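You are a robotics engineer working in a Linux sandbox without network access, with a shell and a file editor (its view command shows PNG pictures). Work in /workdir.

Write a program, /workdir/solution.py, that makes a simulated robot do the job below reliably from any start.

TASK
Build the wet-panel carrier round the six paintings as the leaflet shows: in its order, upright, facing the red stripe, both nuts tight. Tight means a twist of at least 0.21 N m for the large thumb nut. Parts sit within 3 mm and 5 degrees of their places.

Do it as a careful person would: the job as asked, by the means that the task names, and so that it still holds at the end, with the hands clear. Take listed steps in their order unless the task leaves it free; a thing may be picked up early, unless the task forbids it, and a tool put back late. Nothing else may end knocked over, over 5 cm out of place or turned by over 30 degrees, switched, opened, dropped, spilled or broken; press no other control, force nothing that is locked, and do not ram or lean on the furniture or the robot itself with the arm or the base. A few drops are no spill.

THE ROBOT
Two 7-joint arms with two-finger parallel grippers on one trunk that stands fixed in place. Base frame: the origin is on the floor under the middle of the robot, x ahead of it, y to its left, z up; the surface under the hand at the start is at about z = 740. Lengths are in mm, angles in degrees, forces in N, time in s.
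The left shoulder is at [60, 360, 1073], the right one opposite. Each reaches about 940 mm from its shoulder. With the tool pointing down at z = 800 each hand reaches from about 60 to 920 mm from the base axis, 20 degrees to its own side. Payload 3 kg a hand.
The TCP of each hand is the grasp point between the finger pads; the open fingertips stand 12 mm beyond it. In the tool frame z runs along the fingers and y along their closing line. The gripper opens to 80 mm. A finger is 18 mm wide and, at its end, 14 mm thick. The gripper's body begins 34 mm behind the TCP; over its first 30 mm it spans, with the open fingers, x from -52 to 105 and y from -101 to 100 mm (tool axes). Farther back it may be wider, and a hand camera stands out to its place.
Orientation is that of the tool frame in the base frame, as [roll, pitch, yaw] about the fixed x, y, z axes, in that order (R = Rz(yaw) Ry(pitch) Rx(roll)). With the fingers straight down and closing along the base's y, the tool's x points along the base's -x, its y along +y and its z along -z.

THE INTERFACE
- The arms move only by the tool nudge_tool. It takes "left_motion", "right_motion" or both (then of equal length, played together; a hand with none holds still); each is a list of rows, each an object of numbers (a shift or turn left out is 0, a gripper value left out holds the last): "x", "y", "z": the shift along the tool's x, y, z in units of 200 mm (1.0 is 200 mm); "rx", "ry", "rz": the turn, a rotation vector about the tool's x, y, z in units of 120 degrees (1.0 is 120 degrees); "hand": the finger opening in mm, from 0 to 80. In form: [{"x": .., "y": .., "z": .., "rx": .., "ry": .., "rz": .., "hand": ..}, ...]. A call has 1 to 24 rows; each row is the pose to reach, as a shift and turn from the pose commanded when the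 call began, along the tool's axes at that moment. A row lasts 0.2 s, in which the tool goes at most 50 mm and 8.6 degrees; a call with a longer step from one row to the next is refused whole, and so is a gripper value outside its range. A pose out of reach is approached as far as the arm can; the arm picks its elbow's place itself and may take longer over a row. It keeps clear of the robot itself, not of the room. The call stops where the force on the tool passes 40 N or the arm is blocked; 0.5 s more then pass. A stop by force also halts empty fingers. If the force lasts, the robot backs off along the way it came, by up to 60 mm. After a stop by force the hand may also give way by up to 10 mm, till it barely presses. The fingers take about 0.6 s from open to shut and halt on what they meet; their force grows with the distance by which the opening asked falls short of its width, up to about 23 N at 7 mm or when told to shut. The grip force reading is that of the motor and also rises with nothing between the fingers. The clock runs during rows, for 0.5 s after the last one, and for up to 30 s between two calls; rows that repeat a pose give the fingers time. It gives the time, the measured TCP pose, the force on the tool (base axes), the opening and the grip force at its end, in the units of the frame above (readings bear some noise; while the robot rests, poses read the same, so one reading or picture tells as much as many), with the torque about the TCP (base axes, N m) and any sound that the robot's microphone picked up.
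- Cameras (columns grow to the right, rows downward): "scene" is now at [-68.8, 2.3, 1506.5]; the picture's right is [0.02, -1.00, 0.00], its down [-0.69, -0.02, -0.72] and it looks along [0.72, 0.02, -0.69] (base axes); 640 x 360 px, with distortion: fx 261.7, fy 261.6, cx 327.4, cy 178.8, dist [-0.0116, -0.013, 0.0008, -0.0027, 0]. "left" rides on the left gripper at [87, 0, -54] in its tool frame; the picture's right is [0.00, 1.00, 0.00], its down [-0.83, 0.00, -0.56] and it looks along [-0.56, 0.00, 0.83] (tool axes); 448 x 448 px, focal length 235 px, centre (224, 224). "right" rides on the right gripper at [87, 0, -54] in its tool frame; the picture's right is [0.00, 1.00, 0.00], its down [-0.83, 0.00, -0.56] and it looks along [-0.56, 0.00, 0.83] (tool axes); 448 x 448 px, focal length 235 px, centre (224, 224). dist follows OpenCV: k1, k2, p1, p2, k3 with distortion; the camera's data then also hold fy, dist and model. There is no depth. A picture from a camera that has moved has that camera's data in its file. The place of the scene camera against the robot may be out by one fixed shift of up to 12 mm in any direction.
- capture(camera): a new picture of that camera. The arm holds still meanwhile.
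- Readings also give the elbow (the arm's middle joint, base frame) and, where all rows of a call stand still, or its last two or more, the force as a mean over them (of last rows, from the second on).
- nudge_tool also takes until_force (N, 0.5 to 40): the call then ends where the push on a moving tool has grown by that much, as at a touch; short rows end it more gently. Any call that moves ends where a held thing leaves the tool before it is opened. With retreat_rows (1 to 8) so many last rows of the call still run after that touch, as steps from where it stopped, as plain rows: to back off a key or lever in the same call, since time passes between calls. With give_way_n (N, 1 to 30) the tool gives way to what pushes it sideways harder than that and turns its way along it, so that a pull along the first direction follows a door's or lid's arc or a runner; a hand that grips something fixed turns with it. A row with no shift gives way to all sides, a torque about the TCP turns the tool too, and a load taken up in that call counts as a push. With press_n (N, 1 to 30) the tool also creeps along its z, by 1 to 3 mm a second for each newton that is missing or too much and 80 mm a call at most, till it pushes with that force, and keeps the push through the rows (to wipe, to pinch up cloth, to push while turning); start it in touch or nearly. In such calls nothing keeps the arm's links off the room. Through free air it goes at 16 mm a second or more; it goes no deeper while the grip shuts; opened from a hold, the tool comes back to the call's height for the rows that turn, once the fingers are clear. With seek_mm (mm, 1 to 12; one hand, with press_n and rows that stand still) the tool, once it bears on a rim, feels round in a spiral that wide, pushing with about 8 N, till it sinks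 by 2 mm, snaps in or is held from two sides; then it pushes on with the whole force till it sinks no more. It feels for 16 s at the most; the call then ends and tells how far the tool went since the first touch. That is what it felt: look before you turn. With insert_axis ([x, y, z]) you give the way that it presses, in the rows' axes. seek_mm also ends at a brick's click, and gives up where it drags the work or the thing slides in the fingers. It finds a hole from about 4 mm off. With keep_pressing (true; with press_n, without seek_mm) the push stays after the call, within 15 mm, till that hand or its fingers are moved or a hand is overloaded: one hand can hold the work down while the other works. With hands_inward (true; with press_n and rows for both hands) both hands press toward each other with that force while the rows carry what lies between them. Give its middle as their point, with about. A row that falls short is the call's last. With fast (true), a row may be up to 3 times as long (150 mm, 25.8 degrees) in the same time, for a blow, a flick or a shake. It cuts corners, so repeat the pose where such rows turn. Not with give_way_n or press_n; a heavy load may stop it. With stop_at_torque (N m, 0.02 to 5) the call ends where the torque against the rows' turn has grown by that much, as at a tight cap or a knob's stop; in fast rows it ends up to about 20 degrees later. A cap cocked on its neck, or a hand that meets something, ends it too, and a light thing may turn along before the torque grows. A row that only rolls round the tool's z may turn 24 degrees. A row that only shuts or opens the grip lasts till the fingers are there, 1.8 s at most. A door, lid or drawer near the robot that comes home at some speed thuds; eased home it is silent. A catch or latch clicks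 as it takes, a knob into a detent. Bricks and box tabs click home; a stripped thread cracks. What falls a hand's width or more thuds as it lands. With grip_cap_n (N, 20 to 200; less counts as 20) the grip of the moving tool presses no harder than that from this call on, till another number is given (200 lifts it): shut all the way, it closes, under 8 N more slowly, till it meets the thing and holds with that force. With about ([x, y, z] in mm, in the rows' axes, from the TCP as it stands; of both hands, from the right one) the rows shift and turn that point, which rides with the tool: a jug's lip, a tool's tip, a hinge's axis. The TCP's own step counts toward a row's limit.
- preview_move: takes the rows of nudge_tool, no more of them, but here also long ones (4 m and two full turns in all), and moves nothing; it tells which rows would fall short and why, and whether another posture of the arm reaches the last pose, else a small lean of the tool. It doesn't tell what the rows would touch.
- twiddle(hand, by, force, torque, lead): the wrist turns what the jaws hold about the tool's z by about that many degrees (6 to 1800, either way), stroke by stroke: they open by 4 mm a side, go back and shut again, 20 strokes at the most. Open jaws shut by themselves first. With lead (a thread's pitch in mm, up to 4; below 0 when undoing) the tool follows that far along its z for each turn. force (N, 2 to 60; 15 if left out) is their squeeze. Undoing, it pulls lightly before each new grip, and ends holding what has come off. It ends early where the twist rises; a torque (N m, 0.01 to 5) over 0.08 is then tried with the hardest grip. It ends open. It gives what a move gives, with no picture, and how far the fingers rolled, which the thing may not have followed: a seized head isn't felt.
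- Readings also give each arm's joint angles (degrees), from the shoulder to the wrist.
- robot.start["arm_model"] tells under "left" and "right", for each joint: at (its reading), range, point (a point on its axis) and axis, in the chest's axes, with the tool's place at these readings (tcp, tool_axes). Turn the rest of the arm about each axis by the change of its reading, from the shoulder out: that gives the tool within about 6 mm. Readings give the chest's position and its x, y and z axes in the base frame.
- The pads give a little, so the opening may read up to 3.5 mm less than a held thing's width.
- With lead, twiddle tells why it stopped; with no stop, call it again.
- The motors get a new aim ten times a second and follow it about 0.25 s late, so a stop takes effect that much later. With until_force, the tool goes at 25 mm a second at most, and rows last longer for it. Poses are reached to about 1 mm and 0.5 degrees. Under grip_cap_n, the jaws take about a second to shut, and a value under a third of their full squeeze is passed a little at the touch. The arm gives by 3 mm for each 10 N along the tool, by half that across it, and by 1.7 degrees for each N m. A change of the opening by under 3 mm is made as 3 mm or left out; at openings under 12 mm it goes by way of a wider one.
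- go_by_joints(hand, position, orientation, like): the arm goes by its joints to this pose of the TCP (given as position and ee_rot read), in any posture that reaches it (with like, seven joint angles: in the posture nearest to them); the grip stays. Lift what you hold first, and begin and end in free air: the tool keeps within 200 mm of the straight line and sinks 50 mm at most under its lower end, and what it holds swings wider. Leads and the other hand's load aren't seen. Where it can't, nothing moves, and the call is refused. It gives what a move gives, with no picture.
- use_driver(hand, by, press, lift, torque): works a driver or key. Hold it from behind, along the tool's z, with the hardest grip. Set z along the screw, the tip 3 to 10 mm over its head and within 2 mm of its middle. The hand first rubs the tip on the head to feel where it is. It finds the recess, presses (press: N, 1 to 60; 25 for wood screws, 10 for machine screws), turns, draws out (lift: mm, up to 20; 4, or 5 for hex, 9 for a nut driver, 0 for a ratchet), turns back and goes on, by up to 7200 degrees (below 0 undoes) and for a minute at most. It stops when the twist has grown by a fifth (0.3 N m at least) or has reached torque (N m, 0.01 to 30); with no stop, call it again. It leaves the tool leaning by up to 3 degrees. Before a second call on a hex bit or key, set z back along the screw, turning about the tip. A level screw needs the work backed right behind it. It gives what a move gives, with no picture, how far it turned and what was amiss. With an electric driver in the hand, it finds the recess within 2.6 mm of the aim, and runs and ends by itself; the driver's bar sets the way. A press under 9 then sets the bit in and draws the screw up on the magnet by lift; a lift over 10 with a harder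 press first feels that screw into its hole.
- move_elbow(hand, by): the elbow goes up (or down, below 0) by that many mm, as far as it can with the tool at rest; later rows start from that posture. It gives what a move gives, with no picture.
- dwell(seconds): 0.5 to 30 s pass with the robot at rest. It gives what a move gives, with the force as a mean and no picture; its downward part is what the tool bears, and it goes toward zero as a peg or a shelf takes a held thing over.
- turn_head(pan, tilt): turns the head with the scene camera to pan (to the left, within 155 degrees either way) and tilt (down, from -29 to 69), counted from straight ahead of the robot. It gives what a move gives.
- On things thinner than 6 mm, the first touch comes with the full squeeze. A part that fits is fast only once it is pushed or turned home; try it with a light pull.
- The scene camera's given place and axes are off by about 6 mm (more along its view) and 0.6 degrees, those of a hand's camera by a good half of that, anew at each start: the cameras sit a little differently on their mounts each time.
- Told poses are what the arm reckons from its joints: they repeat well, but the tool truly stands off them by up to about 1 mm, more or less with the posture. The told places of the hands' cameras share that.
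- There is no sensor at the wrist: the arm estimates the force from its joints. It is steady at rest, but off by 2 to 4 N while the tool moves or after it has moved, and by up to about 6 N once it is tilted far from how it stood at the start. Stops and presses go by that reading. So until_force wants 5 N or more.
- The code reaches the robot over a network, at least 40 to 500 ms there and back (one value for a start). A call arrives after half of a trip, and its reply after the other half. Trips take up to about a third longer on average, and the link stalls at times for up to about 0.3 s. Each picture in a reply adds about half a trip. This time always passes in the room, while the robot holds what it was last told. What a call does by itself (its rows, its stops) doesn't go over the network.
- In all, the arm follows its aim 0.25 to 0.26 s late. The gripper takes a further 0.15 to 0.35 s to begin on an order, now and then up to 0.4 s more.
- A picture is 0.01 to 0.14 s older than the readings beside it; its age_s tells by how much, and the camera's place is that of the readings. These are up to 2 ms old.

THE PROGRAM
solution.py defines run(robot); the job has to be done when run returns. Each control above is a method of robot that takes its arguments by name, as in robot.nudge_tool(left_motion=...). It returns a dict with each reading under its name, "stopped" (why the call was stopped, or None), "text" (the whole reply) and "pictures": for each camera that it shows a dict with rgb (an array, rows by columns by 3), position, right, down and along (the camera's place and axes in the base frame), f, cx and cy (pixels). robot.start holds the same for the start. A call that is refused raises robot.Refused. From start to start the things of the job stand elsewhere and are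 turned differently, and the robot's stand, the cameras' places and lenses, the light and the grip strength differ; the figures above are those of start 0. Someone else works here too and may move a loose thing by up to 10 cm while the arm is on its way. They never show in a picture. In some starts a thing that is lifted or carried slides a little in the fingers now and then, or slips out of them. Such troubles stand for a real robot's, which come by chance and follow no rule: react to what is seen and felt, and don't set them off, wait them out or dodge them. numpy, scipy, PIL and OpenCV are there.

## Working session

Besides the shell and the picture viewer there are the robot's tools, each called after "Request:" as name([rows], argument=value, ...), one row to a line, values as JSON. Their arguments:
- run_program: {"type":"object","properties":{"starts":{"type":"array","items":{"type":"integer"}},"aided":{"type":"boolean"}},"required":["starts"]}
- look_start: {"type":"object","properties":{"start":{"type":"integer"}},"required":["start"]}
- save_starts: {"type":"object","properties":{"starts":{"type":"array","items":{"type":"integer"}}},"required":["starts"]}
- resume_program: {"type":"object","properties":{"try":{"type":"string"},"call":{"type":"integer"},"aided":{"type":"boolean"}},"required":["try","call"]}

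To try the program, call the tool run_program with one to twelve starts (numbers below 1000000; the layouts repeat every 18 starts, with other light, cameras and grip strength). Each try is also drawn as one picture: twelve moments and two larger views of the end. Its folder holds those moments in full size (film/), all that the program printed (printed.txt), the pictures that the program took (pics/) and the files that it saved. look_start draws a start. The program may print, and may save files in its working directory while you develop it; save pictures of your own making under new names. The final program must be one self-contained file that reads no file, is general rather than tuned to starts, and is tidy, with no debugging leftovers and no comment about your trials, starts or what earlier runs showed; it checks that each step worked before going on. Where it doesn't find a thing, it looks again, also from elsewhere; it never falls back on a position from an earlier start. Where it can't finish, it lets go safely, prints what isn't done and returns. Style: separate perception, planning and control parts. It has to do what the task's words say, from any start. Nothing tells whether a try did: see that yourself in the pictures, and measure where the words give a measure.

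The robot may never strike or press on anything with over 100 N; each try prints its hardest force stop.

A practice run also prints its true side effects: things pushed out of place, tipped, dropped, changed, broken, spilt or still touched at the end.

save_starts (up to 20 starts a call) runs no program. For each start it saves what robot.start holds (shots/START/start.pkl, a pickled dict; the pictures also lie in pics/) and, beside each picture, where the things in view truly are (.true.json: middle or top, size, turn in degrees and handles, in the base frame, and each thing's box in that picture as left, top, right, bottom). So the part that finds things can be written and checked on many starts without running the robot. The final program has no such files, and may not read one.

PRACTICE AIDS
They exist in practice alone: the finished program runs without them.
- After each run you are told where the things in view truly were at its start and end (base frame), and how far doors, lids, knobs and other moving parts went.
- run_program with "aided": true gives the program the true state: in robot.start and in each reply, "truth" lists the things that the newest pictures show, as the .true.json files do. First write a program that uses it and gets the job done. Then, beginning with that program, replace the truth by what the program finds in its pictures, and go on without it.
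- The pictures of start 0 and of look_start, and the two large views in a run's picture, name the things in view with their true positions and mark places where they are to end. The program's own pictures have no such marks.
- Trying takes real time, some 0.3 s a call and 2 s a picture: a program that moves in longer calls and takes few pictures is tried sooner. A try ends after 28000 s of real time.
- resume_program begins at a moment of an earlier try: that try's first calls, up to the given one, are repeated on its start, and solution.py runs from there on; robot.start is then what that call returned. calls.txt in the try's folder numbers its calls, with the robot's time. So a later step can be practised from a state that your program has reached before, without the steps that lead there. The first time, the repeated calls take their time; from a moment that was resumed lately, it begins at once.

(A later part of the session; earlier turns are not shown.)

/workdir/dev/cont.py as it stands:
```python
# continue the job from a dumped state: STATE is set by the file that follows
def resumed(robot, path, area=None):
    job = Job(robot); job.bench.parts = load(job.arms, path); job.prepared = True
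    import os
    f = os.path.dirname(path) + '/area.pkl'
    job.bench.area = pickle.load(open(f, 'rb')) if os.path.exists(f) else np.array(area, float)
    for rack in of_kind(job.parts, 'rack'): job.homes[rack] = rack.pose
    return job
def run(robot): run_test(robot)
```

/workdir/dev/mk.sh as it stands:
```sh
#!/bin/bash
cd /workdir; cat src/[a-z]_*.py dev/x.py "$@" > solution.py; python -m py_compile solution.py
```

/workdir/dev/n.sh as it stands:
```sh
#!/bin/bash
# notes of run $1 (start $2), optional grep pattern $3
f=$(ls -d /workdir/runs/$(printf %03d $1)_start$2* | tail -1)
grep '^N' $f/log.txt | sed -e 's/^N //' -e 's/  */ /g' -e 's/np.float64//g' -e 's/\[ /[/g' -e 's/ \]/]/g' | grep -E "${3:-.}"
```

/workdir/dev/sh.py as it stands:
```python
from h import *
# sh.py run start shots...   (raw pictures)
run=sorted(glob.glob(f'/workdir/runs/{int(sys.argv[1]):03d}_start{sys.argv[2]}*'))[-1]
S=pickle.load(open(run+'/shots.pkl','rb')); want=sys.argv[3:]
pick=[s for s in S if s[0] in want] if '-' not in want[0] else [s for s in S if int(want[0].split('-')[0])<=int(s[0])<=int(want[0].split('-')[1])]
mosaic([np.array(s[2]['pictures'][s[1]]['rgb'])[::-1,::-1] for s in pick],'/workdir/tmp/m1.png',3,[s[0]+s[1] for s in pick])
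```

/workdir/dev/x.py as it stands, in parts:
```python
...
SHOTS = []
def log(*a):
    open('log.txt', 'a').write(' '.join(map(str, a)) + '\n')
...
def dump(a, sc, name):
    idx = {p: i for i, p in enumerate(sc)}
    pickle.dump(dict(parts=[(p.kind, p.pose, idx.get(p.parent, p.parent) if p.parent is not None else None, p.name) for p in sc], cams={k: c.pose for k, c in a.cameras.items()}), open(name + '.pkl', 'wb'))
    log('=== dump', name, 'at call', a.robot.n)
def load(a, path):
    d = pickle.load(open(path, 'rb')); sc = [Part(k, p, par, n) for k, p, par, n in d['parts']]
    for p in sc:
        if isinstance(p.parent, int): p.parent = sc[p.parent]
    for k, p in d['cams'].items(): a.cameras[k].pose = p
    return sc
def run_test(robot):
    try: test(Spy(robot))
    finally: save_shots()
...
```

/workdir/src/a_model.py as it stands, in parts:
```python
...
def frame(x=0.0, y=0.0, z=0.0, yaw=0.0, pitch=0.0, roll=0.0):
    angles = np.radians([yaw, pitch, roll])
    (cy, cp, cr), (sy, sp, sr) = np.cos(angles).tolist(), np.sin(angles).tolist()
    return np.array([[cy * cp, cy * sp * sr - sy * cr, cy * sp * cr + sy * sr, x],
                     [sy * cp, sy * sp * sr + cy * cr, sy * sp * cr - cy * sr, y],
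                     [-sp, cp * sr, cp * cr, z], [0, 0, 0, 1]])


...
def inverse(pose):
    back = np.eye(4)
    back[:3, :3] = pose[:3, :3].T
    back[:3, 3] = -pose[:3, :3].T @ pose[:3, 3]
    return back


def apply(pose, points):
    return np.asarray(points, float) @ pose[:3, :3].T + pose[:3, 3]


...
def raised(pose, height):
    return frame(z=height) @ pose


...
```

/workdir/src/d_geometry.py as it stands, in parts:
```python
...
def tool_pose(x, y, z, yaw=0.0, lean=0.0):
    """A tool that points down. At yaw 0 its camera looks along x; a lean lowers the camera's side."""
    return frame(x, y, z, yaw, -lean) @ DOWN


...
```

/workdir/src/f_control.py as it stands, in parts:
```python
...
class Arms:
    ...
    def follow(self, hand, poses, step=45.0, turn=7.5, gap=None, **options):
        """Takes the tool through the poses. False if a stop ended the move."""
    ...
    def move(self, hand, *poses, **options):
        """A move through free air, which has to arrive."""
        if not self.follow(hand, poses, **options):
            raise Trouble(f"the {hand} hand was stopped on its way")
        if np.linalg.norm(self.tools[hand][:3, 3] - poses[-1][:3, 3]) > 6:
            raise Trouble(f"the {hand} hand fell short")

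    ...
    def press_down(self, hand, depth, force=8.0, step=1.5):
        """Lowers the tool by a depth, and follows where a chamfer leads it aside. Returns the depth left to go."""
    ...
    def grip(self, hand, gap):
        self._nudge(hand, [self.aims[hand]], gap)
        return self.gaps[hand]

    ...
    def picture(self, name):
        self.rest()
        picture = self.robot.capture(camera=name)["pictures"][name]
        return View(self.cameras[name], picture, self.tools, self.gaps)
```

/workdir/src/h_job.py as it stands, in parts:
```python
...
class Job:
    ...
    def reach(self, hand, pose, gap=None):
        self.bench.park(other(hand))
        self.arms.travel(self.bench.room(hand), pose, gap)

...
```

```bash
cd /workdir; cat > dev/e51.py <<'EOF'
def run(robot): run_test(robot)
def tr(a, word='painting', near=None):
    a.picture('right'); T = [t for t in SHOTS[-1][2]['truth'] if t['tilt'] > 2 or 'slotted' in t['name'] and t['centre'][1] < 0]
    log('N truth', [(t['name'][:9], t['centre'], t['yaw'], t['tilt']) for t in T])
def test(robot):
    job = resumed(robot, '/workdir/runs/048_start121/c328.pkl'); a, b = job.arms, job.bench; h = 'right'
    g = [p for p in job.parts if p.name.startswith('green')][0]; rack = g.parent
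    g.parent = None; g.pose = frame(686.9, -154.5, 762.5, -99.17, 0.18, -101.96)
    c = apply(g.pose, (0, 0, 50))
    job.reach(h, tool_pose(c[0], c[1], 800, 171), 50)
    a.press_down(h, 45, 5.0, 2.0)
    R = rack.pose
    def at(x, y, turn): p = apply(R, (x, y, 0)); return tool_pose(p[0], p[1], a.aims[h][2, 3], 171 + turn)
    a.follow(h, [at(-50, 170, 0)], step=4.0, turn=2.0, press_n=7.0); tr(a)
    a.follow(h, [at(120, 200, -45)], step=10.0, turn=3.0, press_n=7.0); tr(a)
    a.follow(h, [at(135, 150, -90), at(125, 50, -90), at(112, 50, -90)], step=10.0, turn=3.0, press_n=7.0); tr(a)
    a.move(h, raised(a.aims[h], 60)); tr(a)
    dump(a, job.parts, 'after')
EOF
dev/mk.sh dev/y.py dev/cont.py dev/e51.py
```

```text
(no output)
```

Request:
resume_program(try="048_start121", call=328, aided=true)

```text
start 121: the program crashed; ended at 635 s after 12 calls; force stops 0; side effects: pc green is still touched; picture: runs/049_start121/film.png
truly, at the start (base frame, mm): carrier floor middle [695.0, 55.0, 816.0], turned 101.0 degrees; grooved end wall middle [568.0, 471.0, 805.0], turned -82.0 degrees; plywood guard middle [565.0, 274.0, 763.0], turned -68.0 degrees; grooved end wall middle [575.0, -396.0, 805.0], turned 73.0 degrees; plywood guard middle [513.0, -172.0, 763.0], turned -100.0 degrees; landscape painting middle [612.0, -189.0, 795.0], turned -100.0 degrees; landscape painting middle [602.0, 289.0, 795.0], turned -68.0 degrees; landscape painting middle [671.0, -199.0, 795.0], turned -100.0 degrees; landscape painting middle [713.0, 334.0, 795.0], turned -68.0 degrees; landscape painting middle [552.0, -178.0, 795.0], turned -100.0 degrees; landscape painting middle [658.0, 311.0, 795.0], turned -68.0 degrees; clamping bar middle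 [430.0, -267.0, 746.0], turned 89.0 degrees; carrying handle middle [429.0, 349.0, 767.0], turned -99.0 degrees; large thumb nut middle [379.0, 103.0, 747.0], turned 23.0 degrees; large thumb nut middle [447.0, 26.0, 747.0], turned 95.0 degrees; slotted drying block middle [592.0, -185.0, 750.0], turned -100.0 degrees
truly, at the end (base frame, mm): carrier floor middle [694.0, 55.0, 816.0], turned 101.0 degrees; grooved end wall middle [679.0, 131.0, 804.0], turned -79.0 degrees; plywood guard middle [756.0, 67.0, 773.0], turned -79.0 degrees; grooved end wall middle [710.0, -22.0, 804.0], turned 101.0 degrees; plywood guard middle [632.0, 42.0, 773.0], turned 101.0 degrees; landscape painting middle [650.0, 46.0, 805.0], turned 101.0 degrees; landscape painting middle [668.0, 51.0, 805.0], turned 101.0 degrees; landscape painting middle [676.0, -298.0, 742.0], turned -164.0 degrees; landscape painting middle [713.0, 334.0, 795.0], turned -68.0 degrees; landscape painting middle [544.0, -171.0, 795.0], turned -97.0 degrees; landscape painting middle [657.0, 311.0, 795.0], turned -68.0 degrees; clamping bar middle [430.0, -267.0, 746.0], turned 89.0 degrees; carrying handle middle [423.0, 291.0, 767.0], turned 120.0 degrees; large thumb nut middle [379.0, 103.0, 747.0], turned 23.0 degrees; large thumb nut middle [447.0, 26.0, 747.0], turned 95.0 degrees; mortised block middle [575.0, -396.0, 748.0], turned -107.0 degrees
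Traceback (most recent call last):
  File "solution.py", line 2476, in run
    def run(robot): run_test(robot)
                    ~~~~~~~~^^^^^^^
  File "solution.py", line 2414, in run_test
    try: test(Spy(robot))
         ~~~~^^^^^^^^^^^^
  File "solution.py", line 2491, in test
    a.follow(h, [at(135, 150, -90), at(125, 50, -90), at(112, 50, -90)], step=10.0, turn=3.0, press_n=7.0); tr(a)
    ~~~~~~~~^^^^^^^^^^^^^^^^^^^^^^^^^^^^^^^^^^^^^^^^^^^^^^^^^^^^^^^^^^^^^^^^^^^^^^^^^^^^^^^^^^^^^^^^^^^^^^
  File "solution.py", line 1622, in follow
    raise Trouble(f"the {hand} hand fell short")
<run_path>.Trouble: the right hand fell short
```

```bash
cd /workdir; cut -c1-330 runs/049_start121/log.txt | tail -22
```

```text
  #1 go_by r 0 {'like': array([  16.,   36.,    0.,   89.,    0.,   55., -155.])} [735.2, -162.8, 919.7] [180.0, 0.0, -9.0] F [0.9, -0.5, 1.6] M [0.15, 0.09, 0.0] gap 9.9 q [  15   36    2   89   -2   55 -154] t 609.0 
  #2 nudge r 3  [735.2, -162.8, 800.2] [180.0, 0.0, -9.1] F [2.0, -0.1, -0.6] M [0.13, 0.11, 0.06] gap 49.9 q [  16   48    1   88   -1   44 -154] t 610.7 
  #3 nudge r 22 {'until_force': 5.0} [735.8, -162.7, 769.2] [180.0, 0.0, -9.0] F [2.3, -0.8, 2.6] M [0.18, 0.17, 0.07] gap 49.9 q [  15   51    1   87   -1   42 -154] t 615.3 stopped in row 18 (right hand): the force on the tool changed by as much as was asked; the commanded pose now lies on the row's line, as far along as the t
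      stopped in row 18 (right hand): the force on the tool changed by as much as was asked; the commanded pose now lies on the row's line, as far along as the tool got
  #4 nudge r 1  [735.8, -162.7, 769.2] [180.0, 0.0, -9.0] F [2.2, -0.7, 2.4] M [0.16, 0.16, 0.09] gap 49.9 q [  15   51    1   87   -1   42 -154] t 616.4 
  #5 nudge r 7 {'until_force': 5.0} [736.3, -162.3, 769.1] [180.0, 0.0, -9.0] F [2.6, -0.5, 2.4] M [0.16, 0.16, 0.07] gap 49.9 q [  15   51    1   87   -1   42 -154] t 617.9 stopped in row 3 (right hand): the force on the tool changed by as much as was asked; the commanded pose now lies on the row's line, as far along as the too
      stopped in row 3 (right hand): the force on the tool changed by as much as was asked; the commanded pose now lies on the row's line, as far along as the tool got
  #6 nudge r 9 {'press_n': 7.0} [768.0, -165.4, 756.9] [180.0, 0.0, -9.1] F [0.9, 0.3, -0.6] M [0.13, 0.18, -0.03] gap 49.9 q [  14   58    2   76   -2   46 -155] t 620.6 
  #8 capture right shot 0
N truth [('landscape', [743.0, -163.0, 742.0], -100.0, 90), ('slotted d', [592.0, -185.0, 750.0], -100.0, 0)]
  #9 nudge r 18 {'press_n': 7.0} [769.7, -337.3, 756.4] [180.0, -0.1, -53.8] F [2.4, 1.3, 5.2] M [0.01, 0.23, 0.02] gap 49.9 q [   7   54   -6   84    7   42 -128] t 627.1 
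  #11 capture right shot 1
N truth [('landscape', [750.0, -313.0, 742.0], -131.0, 90)]
  #12 nudge r 22 {'press_n': 7.0} [664.9, -330.3, 756.3] [180.0, 0.0, -99.2] F [6.0, -1.5, 5.4] M [0.25, 0.48, 0.07] gap 49.6 q [ 16  41 -12 112  17  29 -89] t 634.5 
```

```bash
cd /workdir; cat > dev/e52.py <<'EOF'
def run(robot): run_test(robot)
def tr(a, word='painting', near=None):
    a.picture('right'); T = [t for t in SHOTS[-1][2]['truth'] if np.hypot(t['centre'][0] - 720, t['centre'][1] + 160) < 70 or 'slotted' in t['name'] and t['centre'][1] < 0]
    log('N truth', [(t['name'][:9], t['centre'], t['yaw'], t['tilt']) for t in T])
def test(robot):
    job = resumed(robot, '/workdir/runs/048_start121/c328.pkl'); a, b = job.arms, job.bench; h = 'right'
    g = [p for p in job.parts if p.name.startswith('green')][0]; rack = g.parent
    g.parent = None; g.pose = frame(743, -163, 742, -100, 0, -90) @ frame(z=-50)
    a.move(h, raised(a.aims[h], 50), gap=80)
    x = apply(inverse(rack.pose), (743, -163, 742))[0]
    foot = rack.pose @ frame(x + 10, 95, 0)
    def pose(u, v, roll=4.0):
        return foot @ frame(0, u, v, roll=-roll) @ frame(y=-40) @ tool_pose(0, 0, 12, 180)
    job.reach(h, pose(115, 40), 80)
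    a.press_down(h, 44, 5.0, 1.5)
    low = apply(inverse(foot) @ a.tools[h], (0, 40, 12)); log('N low', low, apply(inverse(foot) @ a.tools[h], (0, -40, 12)))
    v0 = low[2] + 0.8
    a.move(h, pose(115, v0))
    a.follow(h, [pose(98, v0)], step=3.0); tr(a)
    for angles in (range(3, 19, 3), range(21, 40, 3), range(42, 61, 3)):
        a.follow(h, [pose((98 - an * 0.2) * np.cos(np.radians(an)), v0 + (98 - an * 0.2) * np.sin(np.radians(an))) for an in angles], step=8.0); tr(a)
    a.grip(h, 0); tr(a)
    a.move(h, raised(a.aims[h], 20)); tr(a)
EOF
dev/mk.sh dev/y.py dev/cont.py dev/e52.py; cat runs/049_start121/calls.txt | sed -n '330,338p' | cut -c1-80
```

```text
330 610.7 s nudge_tool
331 615.3 s nudge_tool
332 616.4 s nudge_tool
333 617.9 s nudge_tool
334 620.6 s nudge_tool
335 622.0 s dwell
336 622.4 s capture
337 627.1 s nudge_tool
338 628.6 s dwell
```

Request:
resume_program(try="049_start121", call=334, aided=true)

```text
start 121: the program ran to its end; ended at 664 s after 27 calls; force stops 0; side effects: none; picture: runs/050_start121/film.png
truly, at the start (base frame, mm): carrier floor middle [695.0, 55.0, 816.0], turned 101.0 degrees; grooved end wall middle [568.0, 471.0, 805.0], turned -82.0 degrees; plywood guard middle [565.0, 274.0, 763.0], turned -68.0 degrees; grooved end wall middle [575.0, -396.0, 805.0], turned 73.0 degrees; plywood guard middle [513.0, -172.0, 763.0], turned -100.0 degrees; landscape painting middle [612.0, -189.0, 795.0], turned -100.0 degrees; landscape painting middle [602.0, 289.0, 795.0], turned -68.0 degrees; landscape painting middle [671.0, -199.0, 795.0], turned -100.0 degrees; landscape painting middle [713.0, 334.0, 795.0], turned -68.0 degrees; landscape painting middle [552.0, -178.0, 795.0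], turned -100.0 degrees; landscape painting middle [658.0, 311.0, 795.0], turned -68.0 degrees; clamping bar middle [430.0, -267.0, 746.0], turned 89.0 degrees; carrying handle middle [429.0, 349.0, 767.0], turned -99.0 degrees; large thumb nut middle [379.0, 103.0, 747.0], turned 23.0 degrees; large thumb nut middle [447.0, 26.0, 747.0], turned 95.0 degrees; slotted drying block middle [592.0, -185.0, 750.0], turned -100.0 degrees
truly, at the end (base frame, mm): carrier floor middle [694.0, 55.0, 816.0], turned 101.0 degrees; grooved end wall middle [679.0, 131.0, 804.0], turned -79.0 degrees; plywood guard middle [756.0, 67.0, 773.0], turned -79.0 degrees; grooved end wall middle [710.0, -22.0, 804.0], turned 101.0 degrees; plywood guard middle [632.0, 42.0, 773.0], turned 101.0 degrees; landscape painting middle [650.0, 46.0, 805.0], turned 101.0 degrees; landscape painting middle [668.0, 51.0, 805.0], turned 101.0 degrees; landscape painting middle [743.0, -163.0, 742.0], turned -100.0 degrees; landscape painting middle [713.0, 334.0, 795.0], turned -68.0 degrees; landscape painting middle [552.0, -178.0, 795.0], turned -100.0 degrees; landscape painting middle [657.0, 311.0, 795.0], turned -68.0 degrees; clamping bar middle [430.0, -267.0, 746.0], turned 89.0 degrees; carrying handle middle [423.0, 291.0, 767.0], turned 120.0 degrees; large thumb nut middle [379.0, 103.0, 747.0], turned 23.0 degrees; large thumb nut middle [447.0, 26.0, 747.0], turned 95.0 degrees; slotted drying block middle [592.0, -185.0, 750.0], turned -100.0 degrees
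```

```bash
cd /workdir; grep -v -E "^      |capture" runs/050_start121/log.txt | cut -c1-170; cd dev; python sh.py 50 121 0-100
```

```text
  #1 nudge r 2  [767.9, -165.6, 806.3] [-180.0, 0.0, -9.1] F [2.0, 1.1, -1.1] M [0.03, 0.23, -0.09] gap 80.0 q [  14   52    2   78   -2   50 -154] t 622.1 
  #2 nudge r 1  [768.2, -165.7, 835.1] [-180.0, 0.0, -9.1] F [2.0, -1.8, -0.1] M [0.34, 0.18, 0.05] gap 80.0 q [  14   50    2   79   -2   52 -154] t 623.4 
  #3 go_by r 0 {'like': array([ 14.,  51.,   0.,  75.,   2.,  57., -67.])} [766.7, -177.1, 834.7] [176.0, 0.1, -99.7] F [1.2, 1.0, -0.3] M [-0.12, 0.14, -0.02] gap 80.0 q
  #4 nudge r 1  [766.7, -177.4, 794.9] [176.0, 0.1, -99.6] F [1.1, 0.7, -0.9] M [-0.02, 0.1, 0.13] gap 80.0 q [ 14  55   0  74   2  54 -67] t 627.8 
  #5 nudge r 22 {'until_force': 5.0} [767.1, -177.6, 762.3] [176.0, 0.1, -99.6] F [0.9, -0.5, -0.4] M [0.25, 0.06, 0.16] gap 80.0 q [ 14  59   0  73   2  52 -67] t 633.1 
  #6 nudge r 8 {'until_force': 5.0} [767.5, -176.8, 756.2] [176.1, 0.0, -99.6] F [1.5, 0.8, 0.8] M [0.04, 0.07, 0.09] gap 80.0 q [ 14  60   0  72   2  52 -67] t 635.6 sto
  #7 nudge r 1  [767.5, -176.9, 756.3] [176.1, 0.1, -99.6] F [1.8, 0.9, 0.5] M [0.05, 0.06, 0.1] gap 80.0 q [ 14  60   0  72   2  52 -67] t 636.7 
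  #8 nudge r 4 {'until_force': 5.0} [767.8, -176.9, 756.3] [176.1, 0.0, -99.6] F [1.2, 0.3, 0.4] M [0.12, 0.03, 0.09] gap 80.0 q [ 14  60   0  72   2  52 -67] t 638.2 sto
N low [-0.38 36.19  7.05] [ -0.68 116.     1.61]
  #9 nudge r 1  [766.5, -177.2, 762.6] [176.0, 0.1, -99.6] F [1.2, -0.7, -2.4] M [0.16, 0.07, -0.04] gap 80.0 q [ 14  59   0  73   2  52 -67] t 639.3 
  #10 nudge r 6  [749.8, -173.7, 762.1] [176.0, 0.1, -99.6] F [2.2, 0.6, -1.0] M [0.12, 0.23, 0.06] gap 80.0 q [ 14  56   1  79   2  49 -67] t 641.4 
N truth [('landscape', [743.0, -163.0, 742.0], -100.0, 90), ('slotted d', [592.0, -185.0, 750.0], -100.0, 0)]
  #13 nudge r 6  [741.9, -173.0, 791.6] [176.0, 0.1, -99.6] F [2.9, 0.6, -1.5] M [0.14, 0.26, 0.09] gap 80.0 q [ 14  51   1  83   1  50 -66] t 645.6 
N truth [('landscape', [743.0, -163.0, 742.0], -100.0, 90), ('slotted d', [592.0, -185.0, 750.0], -100.0, 0)]
  #16 nudge r 7  [722.6, -169.6, 818.9] [176.0, 0.1, -99.6] F [3.0, 0.1, -0.5] M [-0.01, 0.46, 0.04] gap 80.0 q [ 15  45   1  89   1  50 -66] t 649.9 
N truth [('landscape', [743.0, -163.0, 742.0], -100.0, 90), ('slotted d', [592.0, -185.0, 750.0], -100.0, 0)]
  #19 nudge r 7  [695.3, -164.8, 836.8] [176.0, 0.1, -99.6] F [4.6, 0.1, 0.6] M [0.2, 0.4, 0.0] gap 80.0 q [ 15  39   2  97   1  48 -65] t 654.3 
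N truth [('landscape', [743.0, -163.0, 742.0], -100.0, 90), ('slotted d', [592.0, -185.0, 750.0], -100.0, 0)]
  #22 nudge r 1  [695.5, -164.9, 836.6] [176.0, 0.1, -99.6] F [4.8, 0.1, 0.5] M [0.18, 0.43, 0.01] gap 0.0 q [ 15  39   2  97   1  48 -65] t 658.2 
N truth [('landscape', [743.0, -163.0, 742.0], -100.0, 90), ('slotted d', [592.0, -185.0, 750.0], -100.0, 0)]
  #25 nudge r 1  [695.4, -165.0, 856.6] [176.0, 0.1, -99.6] F [2.4, 0.1, -0.7] M [0.08, 0.27, 0.06] gap 0.0 q [ 15  37   2  97   1  50 -64] t 661.4 
N truth [('landscape', [743.0, -163.0, 742.0], -100.0, 90), ('slotted d', [592.0, -185.0, 750.0], -100.0, 0)]
```

```bash
cd /workdir; sed -i 's/(0, 40, 12)); log/(0, -40, 12)); log/; s/v0 = low\[2\] + 0.8/v0 = low[2] + 0.4/' dev/e52.py; dev/mk.sh dev/y.py dev/cont.py dev/e52.py
```

```text
(no output)
```

Request:
resume_program(try="049_start121", call=334, aided=true)

```text
start 121: the program ran to its end; ended at 664 s after 27 calls; force stops 0; side effects: none; picture: runs/051_start121/film.png
truly, at the start (base frame, mm): carrier floor middle [695.0, 55.0, 816.0], turned 101.0 degrees; grooved end wall middle [568.0, 471.0, 805.0], turned -82.0 degrees; plywood guard middle [565.0, 274.0, 763.0], turned -68.0 degrees; grooved end wall middle [575.0, -396.0, 805.0], turned 73.0 degrees; plywood guard middle [513.0, -172.0, 763.0], turned -100.0 degrees; landscape painting middle [612.0, -189.0, 795.0], turned -100.0 degrees; landscape painting middle [602.0, 289.0, 795.0], turned -68.0 degrees; landscape painting middle [671.0, -199.0, 795.0], turned -100.0 degrees; landscape painting middle [713.0, 334.0, 795.0], turned -68.0 degrees; landscape painting middle [552.0, -178.0, 795.0], turned -100.0 degrees; landscape painting middle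 [658.0, 311.0, 795.0], turned -68.0 degrees; clamping bar middle [430.0, -267.0, 746.0], turned 89.0 degrees; carrying handle middle [429.0, 349.0, 767.0], turned -99.0 degrees; large thumb nut middle [379.0, 103.0, 747.0], turned 23.0 degrees; large thumb nut middle [447.0, 26.0, 747.0], turned 95.0 degrees; slotted drying block middle [592.0, -185.0, 750.0], turned -100.0 degrees
truly, at the end (base frame, mm): carrier floor middle [694.0, 55.0, 816.0], turned 101.0 degrees; grooved end wall middle [679.0, 131.0, 804.0], turned -79.0 degrees; plywood guard middle [756.0, 67.0, 773.0], turned -79.0 degrees; grooved end wall middle [710.0, -22.0, 804.0], turned 101.0 degrees; plywood guard middle [632.0, 42.0, 773.0], turned 101.0 degrees; landscape painting middle [650.0, 46.0, 805.0], turned 101.0 degrees; landscape painting middle [668.0, 51.0, 805.0], turned 101.0 degrees; landscape painting middle [739.0, -163.0, 742.0], turned -100.0 degrees; landscape painting middle [713.0, 334.0, 795.0], turned -68.0 degrees; landscape painting middle [548.0, -178.0, 795.0], turned -100.0 degrees; landscape painting middle [657.0, 311.0, 795.0], turned -68.0 degrees; clamping bar middle [430.0, -267.0, 746.0], turned 89.0 degrees; carrying handle middle [423.0, 291.0, 767.0], turned 120.0 degrees; large thumb nut middle [379.0, 103.0, 747.0], turned 23.0 degrees; large thumb nut middle [447.0, 26.0, 747.0], turned 95.0 degrees; slotted drying block middle [588.0, -185.0, 750.0], turned -100.0 degrees
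```

```bash
cd /workdir; grep -v -E "^      |capture" runs/051_start121/log.txt | cut -c1-150 | tail -14; cd dev; python sh.py 51 121 0-100
```

```text
N low [ -0.29 115.49   1.74] [ -0.29 115.49   1.74]
  #9 nudge r 1  [766.7, -177.2, 756.3] [176.3, -0.1, -99.7] F [1.8, -0.3, -1.7] M [0.09, 0.22, 0.05] gap 80.0 q [ 14  59   1  73   1  52 -67] t 639.4 
  #10 nudge r 6  [750.4, -174.1, 756.3] [176.3, -0.1, -99.7] F [3.3, 0.5, -1.7] M [0.09, 0.29, 0.04] gap 80.0 q [ 14  56   1  78   1  49 -66] t 641.5 
N truth [('landscape', [741.0, -163.0, 742.0], -100.0, 90), ('slotted d', [590.0, -185.0, 750.0], -100.0, 0)]
  #13 nudge r 6  [742.1, -173.3, 785.6] [176.3, -0.1, -99.7] F [2.5, 0.1, -1.4] M [0.14, 0.2, 0.1] gap 80.0 q [ 14  52   1  83   0  49 -66] t 645.6 
N truth [('landscape', [739.0, -163.0, 742.0], -100.0, 90), ('slotted d', [588.0, -185.0, 750.0], -100.0, 0)]
  #16 nudge r 7  [722.7, -169.3, 812.8] [176.3, -0.1, -99.7] F [3.1, 0.0, -0.7] M [0.0, 0.43, 0.03] gap 80.0 q [ 14  45   2  89   0  49 -65] t 650.0 
N truth [('landscape', [739.0, -163.0, 742.0], -100.0, 90), ('slotted d', [588.0, -185.0, 750.0], -100.0, 0)]
  #19 nudge r 7  [695.9, -164.9, 830.7] [176.3, -0.1, -99.7] F [4.8, -0.1, 0.3] M [0.17, 0.42, 0.02] gap 80.0 q [ 15  40   2  97   0  47 -64] t 654.3 
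N truth [('landscape', [739.0, -163.0, 742.0], -100.0, 90), ('slotted d', [588.0, -185.0, 750.0], -100.0, 0)]
  #22 nudge r 1  [695.9, -165.0, 830.6] [176.2, -0.1, -99.7] F [4.7, 0.1, 0.3] M [0.17, 0.42, 0.02] gap 0.0 q [ 15  40   2  97   0  47 -64] t 658.5 
N truth [('landscape', [739.0, -163.0, 742.0], -100.0, 90), ('slotted d', [588.0, -185.0, 750.0], -100.0, 0)]
  #25 nudge r 1  [695.2, -164.9, 850.3] [176.2, -0.2, -99.7] F [1.9, 0.2, -1.8] M [0.14, 0.25, 0.09] gap 0.0 q [ 15  38   2  97   0  49 -64] t 661.6 
N truth [('landscape', [739.0, -163.0, 742.0], -100.0, 90), ('slotted d', [588.0, -185.0, 750.0], -100.0, 0)]
```

```bash
cd /workdir/dev; cat hd.py t42.py two.sh ed.py; ls t4[0-9].py; ls ../runs/04[5-8]*/helds.pkl | wc -l
```

```text
from h import *
def helds(run):
    """yields view, scene, part, gripped, true centre"""
    V,cams=load_shots(run); H=pickle.load(open(run+'/helds.pkl','rb'))
    for i,k,g,parts,cp in H:
        sc=[Part(kk,p,par,n) for kk,p,par,n in parts]
        for p in sc:
            if isinstance(p.parent,int): p.parent=sc[p.parent]
        part=[p for p in sc if p.held][0]; v=V[i]
        for n,p in cp.items(): cams[n].pose=p
        part.pose=g
        W=part.world(v.tools); lo,hi=part.shape.bounds; c=apply(W,(lo+hi)/2)
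        C=[t for t in v.truth if k in t['name']]
        t=min(C,key=lambda t:np.linalg.norm(np.array(t['centre'])-c)) if C else None
        yield v,sc,part,g,t
def true_slide(v,part,t):
    W=part.world(v.tools); lo,hi=part.shape.bounds; c=apply(W,(lo+hi)/2)
    return W[:3,:3].T@(np.array(t['centre'])-c)
from hd import *
import re
for run in sorted(glob.glob('/workdir/runs/04[6-9]_start*')) if len(sys.argv)<2 else sorted(glob.glob(f'/workdir/runs/0{sys.argv[1]}_start*')):
    if not os.path.exists(run+'/helds.pkl'): continue
    out=[]; prev=None; holds=0
    for v,sc,part,g,t in helds(run):
        if t is None: continue
        T=v.tools[part.parent]; c=apply(inverse(T),t['centre'])
        nominal=min(GRIPS[part.kind],key=lambda G:np.abs(inverse(G.pose)-g).max()); lo,hi=part.shape.bounds
        key=(part.name,sc.index(part),nominal.cost,part.parent)
        if prev is None or prev[0]!=key or int(v.tag)-prev[2]>14:
            prev=(key,apply(inverse(nominal.pose),(lo+hi)/2),int(v.tag)); holds+=1; first=True
        else: first=False
        d=T[:3,:3]@(c-prev[1])
        if np.linalg.norm(d)>2.8 and not(part.kind=='handle' and t['tilt']>20): out.append('%s#%s%s dz %.0f dxy %.0f tilt %d'%(part.name.split()[0],v.tag,'*' if first else '',d[2],np.hypot(*d[:2]),t['tilt']))
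        prev=(key,c,int(v.tag))
    print(run[-8:],holds,out)
#!/bin/bash
# two.sh script args... : splits the args over two single-threaded processes
cd /workdir/dev; export OMP_NUM_THREADS=1 OPENBLAS_NUM_THREADS=1; s=$1; shift; a=("$@"); n=$(( (${#a[@]}+1)/2 ))
python $s "${a[@]:0:$n}" > ../tmp/o1 2>&1 &
python $s "${a[@]:$n}" > ../tmp/o2 2>&1; wait; cat ../tmp/o1 ../tmp/o2 | sed -e 's/  */ /g' -e 's/\[ /[/g' -e 's/ \]/]/g'
def sub(path, old, new, count=1):
    path = '/workdir/src/' + path
    s = open(path).read()
    assert s.count(old) == count, (path, old, s.count(old))
    open(path, 'w').write(s.replace(old, new))
def between(path, start, end, new):
    path = '/workdir/src/' + path
    s = open(path).read(); a = s.index(start); b = s.index(end, a) if end else len(s)
    open(path, 'w').write(s[:a] + new + s[b:])
t40.py
t41.py
t42.py
t43.py
t44.py
t45.py
25
```

```bash
cd /workdir; dev/n.sh 48 110 | sed -n '3,14p' | cut -c1-200; dev/n.sh 48 114 | sed -n '/choice handle/,$p' | grep -v floor | cut -c1-130 | head -40
```

```text
plan [('bar', [-39, 9, 6]), ('floor', [-60, -25, -25])]
sight bar base [0.7 -0.1 -0.1] own [0.69 65.81] T d[-0.4 0.5 0.] yaw -0.1 tilt 0
held bar k 0 [0.39 0.39] [0.1 0.2 1.9] T d[11.6 86.6 1.7] yaw -1.4 tilt 0
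held bar k 0 [0.4 0.4] [0.3 1.1 0.2] T d[2.8 87.2 1.2] yaw -0.4 tilt 0
held bar k 0 [0.3 0.3] [0.1 0.3 1.3] T d[2.6 87.3 1.6] yaw -1.0 tilt 0
held bar k 0 [0.29 0.29] [0.1 0.1 1.2] T d[2.4 87.7 1.3] yaw -1.1 tilt 0
lowered bar -0.2 0.2
sight bar base [4.3 1.9 -1.6] own [0.4 66.35] T d[3.1 83.5 0.] yaw -0.4 tilt 0
sight floor base [0.8 0.8 -0.] own [0.84 162.31] T d[-1.2 1.1 -0.5] yaw 0.2 tilt 0
loose bar 0.15
!!!! trouble the bar has been moved ['prepare', 'drag_floor', 'close_on', 'check_loose']
survey [] ['floor', (0.89)] ['rack', (0.85)] ['rack', (0.81)] ['handle', (0.77)] ['bar', (0.41)] ['stand', (0.9)] ['stand', (0.79)] ['nut', (0.77)] ['nut', (0.8)] bar 0.82
== choice handle left 0.3 (0, 0) call 585
sight handle base [-0.2 0.2 -0.1] own [0.91 69.05] T d[-0.8 -0.5 1.3] yaw -0.0 tilt 0
hold handle k 0 [0.93 0.93] [-0.3 -0.1 0.] T d[0.2 -1.3 2.] yaw -0.0 tilt 0
!!!! trouble the left hand was stopped on its way ['assemble', 'seat_on_rods', 'reach', 'travel', 'move']
== choice handle left 0.3 (0, 0) call 599
sight handle base [1.1 -2.3 -0.4] own [0.73 68.94] T d[0.9 -19.7 1.3] yaw 0.4 tilt 0
hold handle k 0 [0.7 0.7] [0.3 0.4 0.2] T d[0.5 -19.8 1.8] yaw 0.5 tilt 0
hold handle k 0 [0.59 0.59] [-0. -2.1 0.8] T d[-19.2 1.7 -0.9] yaw -0.4 tilt 1
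over handle [0.2 0.1 0.2 -0.2 -0. 0.2] 0.57 base [0.1 -0.2 0.] T d[-19.3 1.6 1.2] yaw -0.3 tilt 1
hold handle k 0 [0.71 0.71] [-0.3 0.4 0.1] T d[-20. 0.7 1.1] yaw -0.4 tilt 0
over handle [0. 0.2 0.5 -0.3 0. 0.1] 0.68 base [-0.2 -0.3 -0.1] T d[-19.7 0.9 1.2] yaw -0.4 tilt 0
held handle k 8 [0.51 0.56] [3.5 0.5 6.6] T d[-16.4 0.8 2.7] yaw -0.3 tilt 7
over handle [-0.1 0.1 -2.4 -0.3 2.6 0.1] 0.69 base [-0.2 -0.3 -0.] T d[-16.3 0.9 2.9] yaw -0.3 tilt 7
lowered handle 11.6 6.6
hold handle k 0 [0.71 0.71] [-0.4 -2.5 2.7] T d[-16. 0.3 2.] yaw -0.4 tilt 0
over handle [-0.1 0.1 -2.2 -0.3 2.6 0.1] 0.69 base [-0. -0.2 -0.1] T d[-15.9 0.5 2.3] yaw -0.4 tilt 0
hold handle k 0 [0.68 0.68] [-0.4 -2.5 2.6] T d[-16. 1. 1.2] yaw -0.4 tilt 0
over handle [-0.1 0.1 -2.3 -0.3 2.5 0.1] 0.69 base [-0. -0.2 -0.1] T d[-15.9 1.2 1.5] yaw -0.4 tilt 0
lowered handle 21.8 0.2
hold handle k 0 [0.69 0.69] [-0.6 -2.5 2.6] T d[-16.3 0.2 1.7] yaw -0.3 tilt 0
over handle [-0.3 0.1 -2.2 -0.3 2.5 0.1] 0.69 base [-0.1 -0.2 -0.1] T d[-16.3 0.3 2.] yaw -0.3 tilt 0
hold handle k 0 [0.68 0.68] [-0.5 -2.6 2.6] T d[-16.3 0.9 1.3] yaw -0.3 tilt 0
over handle [-0.2 0.1 -2.2 -0.3 2.5 0.1] 0.69 base [-0.1 -0.2 -0.1] T d[-16.2 1.1 1.7] yaw -0.3 tilt 0
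lowered handle 21.6 0.3
hold handle k 0 [0.68 0.68] [-0.5 -2.6 2.6] T d[-16. 0.7 1.9] yaw -0.4 tilt 0
over handle [-0.2 0.1 -2.1 -0.3 2.5 0.1] 0.69 base [-0.1 -0.2 -0.1] T d[-15.8 0.9 2.3] yaw -0.4 tilt 0
hold handle k 0 [0.68 0.68] [-0.4 -2.6 2.6] T d[-16.5 0.8 1.] yaw 0.1 tilt 0
over handle [-0.1 0.1 -2.3 -0.3 2.6 0.1] 0.72 base [-0.1 -0.2 -0.] T d[-16.4 1. 1.3] yaw 0.1 tilt 0
lowered handle 22.0 0.2
hold handle k 0 [0.69 0.69] [-0.5 -2.5 2.6] T d[-16.3 0.6 1.9] yaw -0.4 tilt 0
over handle [-0.1 0.1 -2.1 -0.3 2.5 0.1] 0.72 base [-0. -0.2 -0.] T d[-16.1 0.8 2.3] yaw -0.4 tilt 0
held handle k 9 [0.68 0.81] [9.5 -2.1 4.1] T d[-6.3 -0.7 3.2] yaw -0.2 tilt 0
over handle [0. 0.1 -2.3 -0.2 2.6 0.3] 0.9 base [-0.1 -0.1 -0.] T d[-6.3 -0.5 4.1] yaw -0.2 tilt 0
lowered handle 19.2 1.7
hold handle k 0 [0.84 0.84] [-0.3 -3.2 2.5] T d[-6.6 -0.6 3.8] yaw -0.2 tilt 2
over handle [0. 0.1 -2.4 -0.2 2.7 0.3] 0.89 base [0. -0.1 -0.] T d[-6.5 -0.4 4.7] yaw -0.2 tilt 2
held handle k 9 [0.56 0.83] [0.6 -3.4 4.4] T d[-4.8 -0.9 3.1] yaw -0.2 tilt 0
over handle [-0. 0.1 -2.1 -0.2 2. 0.3] 0.93 base [-0.1 -0.1 -0.] T d[-4.8 -0.8 3.8] yaw -0.2 tilt 0
lowered handle 19.5 1.7
!!!! trouble the handle doesn't go in ['assemble', 'seat_on_rods', 'lower_onto']
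```

```bash
cd /workdir/dev; cat > t52.py <<'EOF'
import glob,re,collections
import numpy as np
D=collections.defaultdict(list)
for run in sorted(glob.glob('/workdir/runs/04[568]_start*')):
    for l in open(run+'/log.txt'):
        m=re.match(r'N sight (.*?) base .*\[ *([\d.]+) +([\d.]+) *\] T d\[(.*?)\]',l)
        if m:
            k=m[1].split()[-1]; d=np.array(m[4].split(),float); D['sight',k,np.linalg.norm(d)<4].append(float(m[2]))
        m=re.match(r'N h[eo]ld (.*?) k (\d+) \[ *([\d.]+) +([\d.]+) *\].* T d\[(.*?)\]',l)
        if m and '048' in run:
            k=m[1].split()[-1]; d=np.array(m[5].split(),float); D['held',k,np.linalg.norm(d)<4].append(float(m[4]))
for k in sorted(D): v=np.sort(D[k]); print(k,len(v),'low',v[:5],'p20 %.2f med %.2f'%tuple(np.percentile(v,[20,50])),'high',v[-3:])
EOF
python t52.py
```

```text
('held', 'bar', np.False_) 8 low [0.29 0.3  0.35 0.39 0.4 ] p20 0.32 med 0.40 high [0.43 0.58 0.59]
('held', 'bar', np.True_) 52 low [0.53 0.58 0.59 0.62 0.68] p20 0.73 med 0.84 high [0.97 0.97 0.98]
('held', 'guard', np.False_) 3 low [0.57 0.65 0.8 ] p20 0.60 med 0.65 high [0.57 0.65 0.8 ]
('held', 'guard', np.True_) 145 low [0.43 0.44 0.47 0.51 0.53] p20 0.70 med 0.83 high [0.98 0.98 0.99]
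('held', 'handle', np.False_) 41 low [0.32 0.43 0.44 0.46 0.46] p20 0.56 med 0.71 high [0.94 0.94 0.96]
('held', 'handle', np.True_) 63 low [0.44 0.45 0.48 0.77 0.78] p20 0.85 med 0.90 high [0.97 0.97 0.98]
('held', 'nut', np.False_) 1 low [0.73] p20 0.73 med 0.73 high [0.73]
('held', 'nut', np.True_) 40 low [0.54 0.55 0.56 0.56 0.61] p20 0.70 med 0.76 high [0.87 0.89 0.91]
('held', 'painting', np.False_) 7 low [0.32 0.35 0.36 0.49 0.76] p20 0.35 med 0.49 high [0.76 0.78 0.78]
('held', 'painting', np.True_) 268 low [0.47 0.59 0.65 0.67 0.7 ] p20 0.85 med 0.90 high [0.98 0.98 0.98]
('held', 'wall', np.True_) 98 low [0.42 0.6  0.61 0.63 0.63] p20 0.76 med 0.83 high [0.93 0.94 0.94]
('sight', 'bar', np.False_) 3 low [0.2 0.3 0.4] p20 0.24 med 0.30 high [0.2 0.3 0.4]
('sight', 'bar', np.True_) 55 low [0.59 0.59 0.6  0.69 0.69] p20 0.76 med 0.90 high [0.97 0.97 0.98]
('sight', 'floor', np.True_) 119 low [0.66 0.66 0.72 0.73 0.73] p20 0.83 med 0.88 high [0.92 0.92 0.94]
('sight', 'guard', np.False_) 7 low [0.12 0.3  0.5  0.59 0.73] p20 0.34 med 0.59 high [0.73 0.8  0.86]
('sight', 'guard', np.True_) 69 low [0.75 0.81 0.81 0.82 0.84] p20 0.87 med 0.93 high [0.98 0.98 0.99]
('sight', 'handle', np.False_) 26 low [0.11 0.18 0.22 0.23 0.23] p20 0.24 med 0.51 high [0.64 0.72 0.73]
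('sight', 'handle', np.True_) 45 low [0.69 0.74 0.77 0.79 0.8 ] p20 0.83 med 0.86 high [0.91 0.92 0.92]
('sight', 'nut', np.False_) 8 low [0.04 0.11 0.13 0.21 0.32] p20 0.12 med 0.27 high [0.36 0.36 0.37]
('sight', 'nut', np.True_) 45 low [0.62 0.63 0.63 0.67 0.68] p20 0.72 med 0.75 high [0.86 0.87 0.92]
('sight', 'painting', np.False_) 8 low [0.45 0.46 0.46 0.48 0.49] p20 0.46 med 0.48 high [0.65 0.75 0.75]
('sight', 'painting', np.True_) 233 low [0.74 0.75 0.76 0.76 0.78] p20 0.88 med 0.92 high [0.99 0.99 0.99]
('sight', 'wall', np.True_) 66 low [0.68 0.7  0.74 0.74 0.74] p20 0.78 med 0.85 high [0.93 0.93 0.94]
```

```bash
cd /workdir; python -c "
import pickle;print(pickle.load(open('runs/048_start121/area.pkl','rb')))"; cat > dev/e53.py <<'EOF'
def run(robot): run_test(robot)
def tr(a):
    a.picture('right'); T = [t for t in SHOTS[-1][2]['truth'] if 'painting' in t['name'] and np.hypot(*(np.array(t['centre']) - a.tools['right'][:3, 3])[:2]) < 110 and t['tilt'] > 0]
    log('N truth', [(t['centre'], t['yaw'], t['tilt']) for t in T]); return T[0] if T else None
def test(robot):
    job = resumed(robot, '/workdir/runs/048_start121/c328.pkl'); a, b = job.arms, job.bench; h = 'right'
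    g = [p for p in job.parts if p.name.startswith('green')][0]; rack = g.parent
    g.parent = None; g.pose = frame(743, -163, 742, -100, 0, -90) @ frame(z=-50)
    c = np.array([743., -163])
    for shift, turn, mode in (((10, -150), 0, 'pos'), ((-20, -150), 0, 'press'), ((-40, -100), 10, 'pos')):
        a.move(h, raised(a.aims[h], 15), tool_pose(*c, 766, 171), gap=60)
        a.press_down(h, 14, 6.0, 1.5)
        start = a.aims[h]
        end = frame(*shift) @ start @ frame(yaw=-turn)
        if mode == 'pos': a.follow(h, [raised(start, -2), raised(end, -2)], step=10.0)
        else: a.follow(h, [start] * 2 + [end], step=10.0, press_n=12.0)
        a.move(h, raised(a.aims[h], 15)); t = tr(a); c = np.array(t['centre'][:2])
EOF
dev/mk.sh dev/y.py dev/cont.py dev/e53.py
```

```text
[[ 366.78137842 -582.72979352]
 [ 798.34541105  682.52013286]]
```

Request:
resume_program(try="049_start121", call=334, aided=true)

```text
start 121: the program crashed; ended at 648 s after 14 calls; force stops 0; side effects: none; picture: runs/052_start121/film.png
truly, at the start (base frame, mm): carrier floor middle [695.0, 55.0, 816.0], turned 101.0 degrees; grooved end wall middle [568.0, 471.0, 805.0], turned -82.0 degrees; plywood guard middle [565.0, 274.0, 763.0], turned -68.0 degrees; grooved end wall middle [575.0, -396.0, 805.0], turned 73.0 degrees; plywood guard middle [513.0, -172.0, 763.0], turned -100.0 degrees; landscape painting middle [612.0, -189.0, 795.0], turned -100.0 degrees; landscape painting middle [602.0, 289.0, 795.0], turned -68.0 degrees; landscape painting middle [671.0, -199.0, 795.0], turned -100.0 degrees; landscape painting middle [713.0, 334.0, 795.0], turned -68.0 degrees; landscape painting middle [552.0, -178.0, 795.0], turned -100.0 degrees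; landscape painting middle [658.0, 311.0, 795.0], turned -68.0 degrees; clamping bar middle [430.0, -267.0, 746.0], turned 89.0 degrees; carrying handle middle [429.0, 349.0, 767.0], turned -99.0 degrees; large thumb nut middle [379.0, 103.0, 747.0], turned 23.0 degrees; large thumb nut middle [447.0, 26.0, 747.0], turned 95.0 degrees; slotted drying block middle [592.0, -185.0, 750.0], turned -100.0 degrees
truly, at the end (base frame, mm): carrier floor middle [694.0, 55.0, 816.0], turned 101.0 degrees; grooved end wall middle [679.0, 131.0, 804.0], turned -79.0 degrees; plywood guard middle [756.0, 67.0, 773.0], turned -79.0 degrees; grooved end wall middle [710.0, -22.0, 804.0], turned 101.0 degrees; plywood guard middle [632.0, 42.0, 773.0], turned 101.0 degrees; landscape painting middle [650.0, 46.0, 805.0], turned 101.0 degrees; landscape painting middle [668.0, 51.0, 805.0], turned 101.0 degrees; landscape painting middle [735.0, -454.0, 742.0], turned -99.0 degrees; landscape painting middle [713.0, 334.0, 795.0], turned -68.0 degrees; landscape painting middle [552.0, -178.0, 795.0], turned -100.0 degrees; landscape painting middle [657.0, 311.0, 795.0], turned -68.0 degrees; clamping bar middle [430.0, -267.0, 746.0], turned 89.0 degrees; carrying handle middle [423.0, 291.0, 767.0], turned 120.0 degrees; large thumb nut middle [379.0, 103.0, 747.0], turned 23.0 degrees; large thumb nut middle [447.0, 26.0, 747.0], turned 95.0 degrees; mortised block middle [575.0, -396.0, 748.0], turned -107.0 degrees
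Traceback (most recent call last):
  File "solution.py", line 2476, in run
    def run(robot): run_test(robot)
                    ~~~~~~~~^^^^^^^
  File "solution.py", line 2414, in run_test
    try: test(Spy(robot))
         ~~~~^^^^^^^^^^^^
  File "solution.py", line 2492, in test
    a.move(h, raised(a.aims[h], 15)); t = tr(a); c = np.array(t['centre'][:2])
    ~~~~~~^^^^^^^^^^^^^^^^^^^^^^^^^^
  File "solution.py", line 1633, in move
    raise Trouble(f"the {hand} hand fell short")
<run_path>.Trouble: the right hand fell short
```

```bash
cd /workdir; grep -v -E "^      |capture" runs/052_start121/log.txt | cut -c1-130 | tail -24
```

```text
  #1 nudge r 2  [742.6, -162.5, 766.4] [-180.0, -0.1, -9.0] F [2.6, 1.4, -0.3] M [0.09, 0.32, -0.03] gap 60.2 q [  15   53    2   
  #2 nudge r 10 {'until_force': 6.0} [742.4, -162.7, 756.6] [-180.0, 0.0, -9.1] F [1.6, 0.2, 0.9] M [0.18, 0.18, 0.09] gap 60.2 q 
  #3 nudge r 1  [742.5, -162.6, 756.6] [-180.0, 0.0, -9.0] F [1.8, 0.1, 0.6] M [0.18, 0.19, 0.08] gap 60.2 q [  14   54    2   84 
  #4 nudge r 3 {'until_force': 6.0} [742.8, -162.4, 756.7] [-180.0, 0.0, -9.1] F [1.9, 0.1, 0.5] M [0.18, 0.16, 0.09] gap 60.2 q [
  #5 nudge r 17  [753.1, -312.0, 756.5] [-180.0, -0.1, -9.0] F [2.1, 2.4, 2.3] M [-0.19, 0.27, -0.02] gap 59.8 q [   3   51    2  
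  #6 nudge r 1  [752.2, -312.7, 768.7] [-180.0, 0.1, -9.0] F [1.2, 1.2, -1.2] M [0.03, 0.13, 0.14] gap 60.2 q [   2   50    2   90
N truth [([753.0, -308.0, 742.0], -100.0, 90)]
  #9 nudge r 2  [753.5, -308.1, 766.3] [-180.0, 0.0, -9.1] F [0.8, -0.1, 0.7] M [0.0, 0.13, -0.06] gap 60.2 q [   3   50    2   89
  #10 nudge r 10 {'until_force': 6.0} [753.7, -308.1, 756.5] [-180.0, 0.0, -9.1] F [0.2, -0.9, 0.3] M [0.13, -0.04, -0.04] gap 60.
  #11 nudge r 1  [753.7, -308.1, 756.4] [-180.0, 0.0, -9.1] F [0.1, -1.0, 0.3] M [0.12, -0.05, -0.04] gap 60.2 q [   2   51    2  
  #12 nudge r 3 {'until_force': 6.0} [754.1, -308.0, 756.4] [-180.0, 0.0, -9.1] F [0.5, -1.0, 0.4] M [0.13, -0.04, -0.06] gap 60.2
  #13 nudge r 18 {'press_n': 12.0} [736.4, -456.0, 756.5] [-180.0, -0.3, -8.9] F [2.6, 5.2, 11.8] M [-0.09, 0.19, 0.08] gap 59.8 q
  #14 nudge r 1  [733.8, -458.1, 763.3] [180.0, 0.1, -9.0] F [1.5, 0.1, -0.6] M [0.06, 0.05, 0.0] gap 60.2 q [ -11   48    3   94 
```

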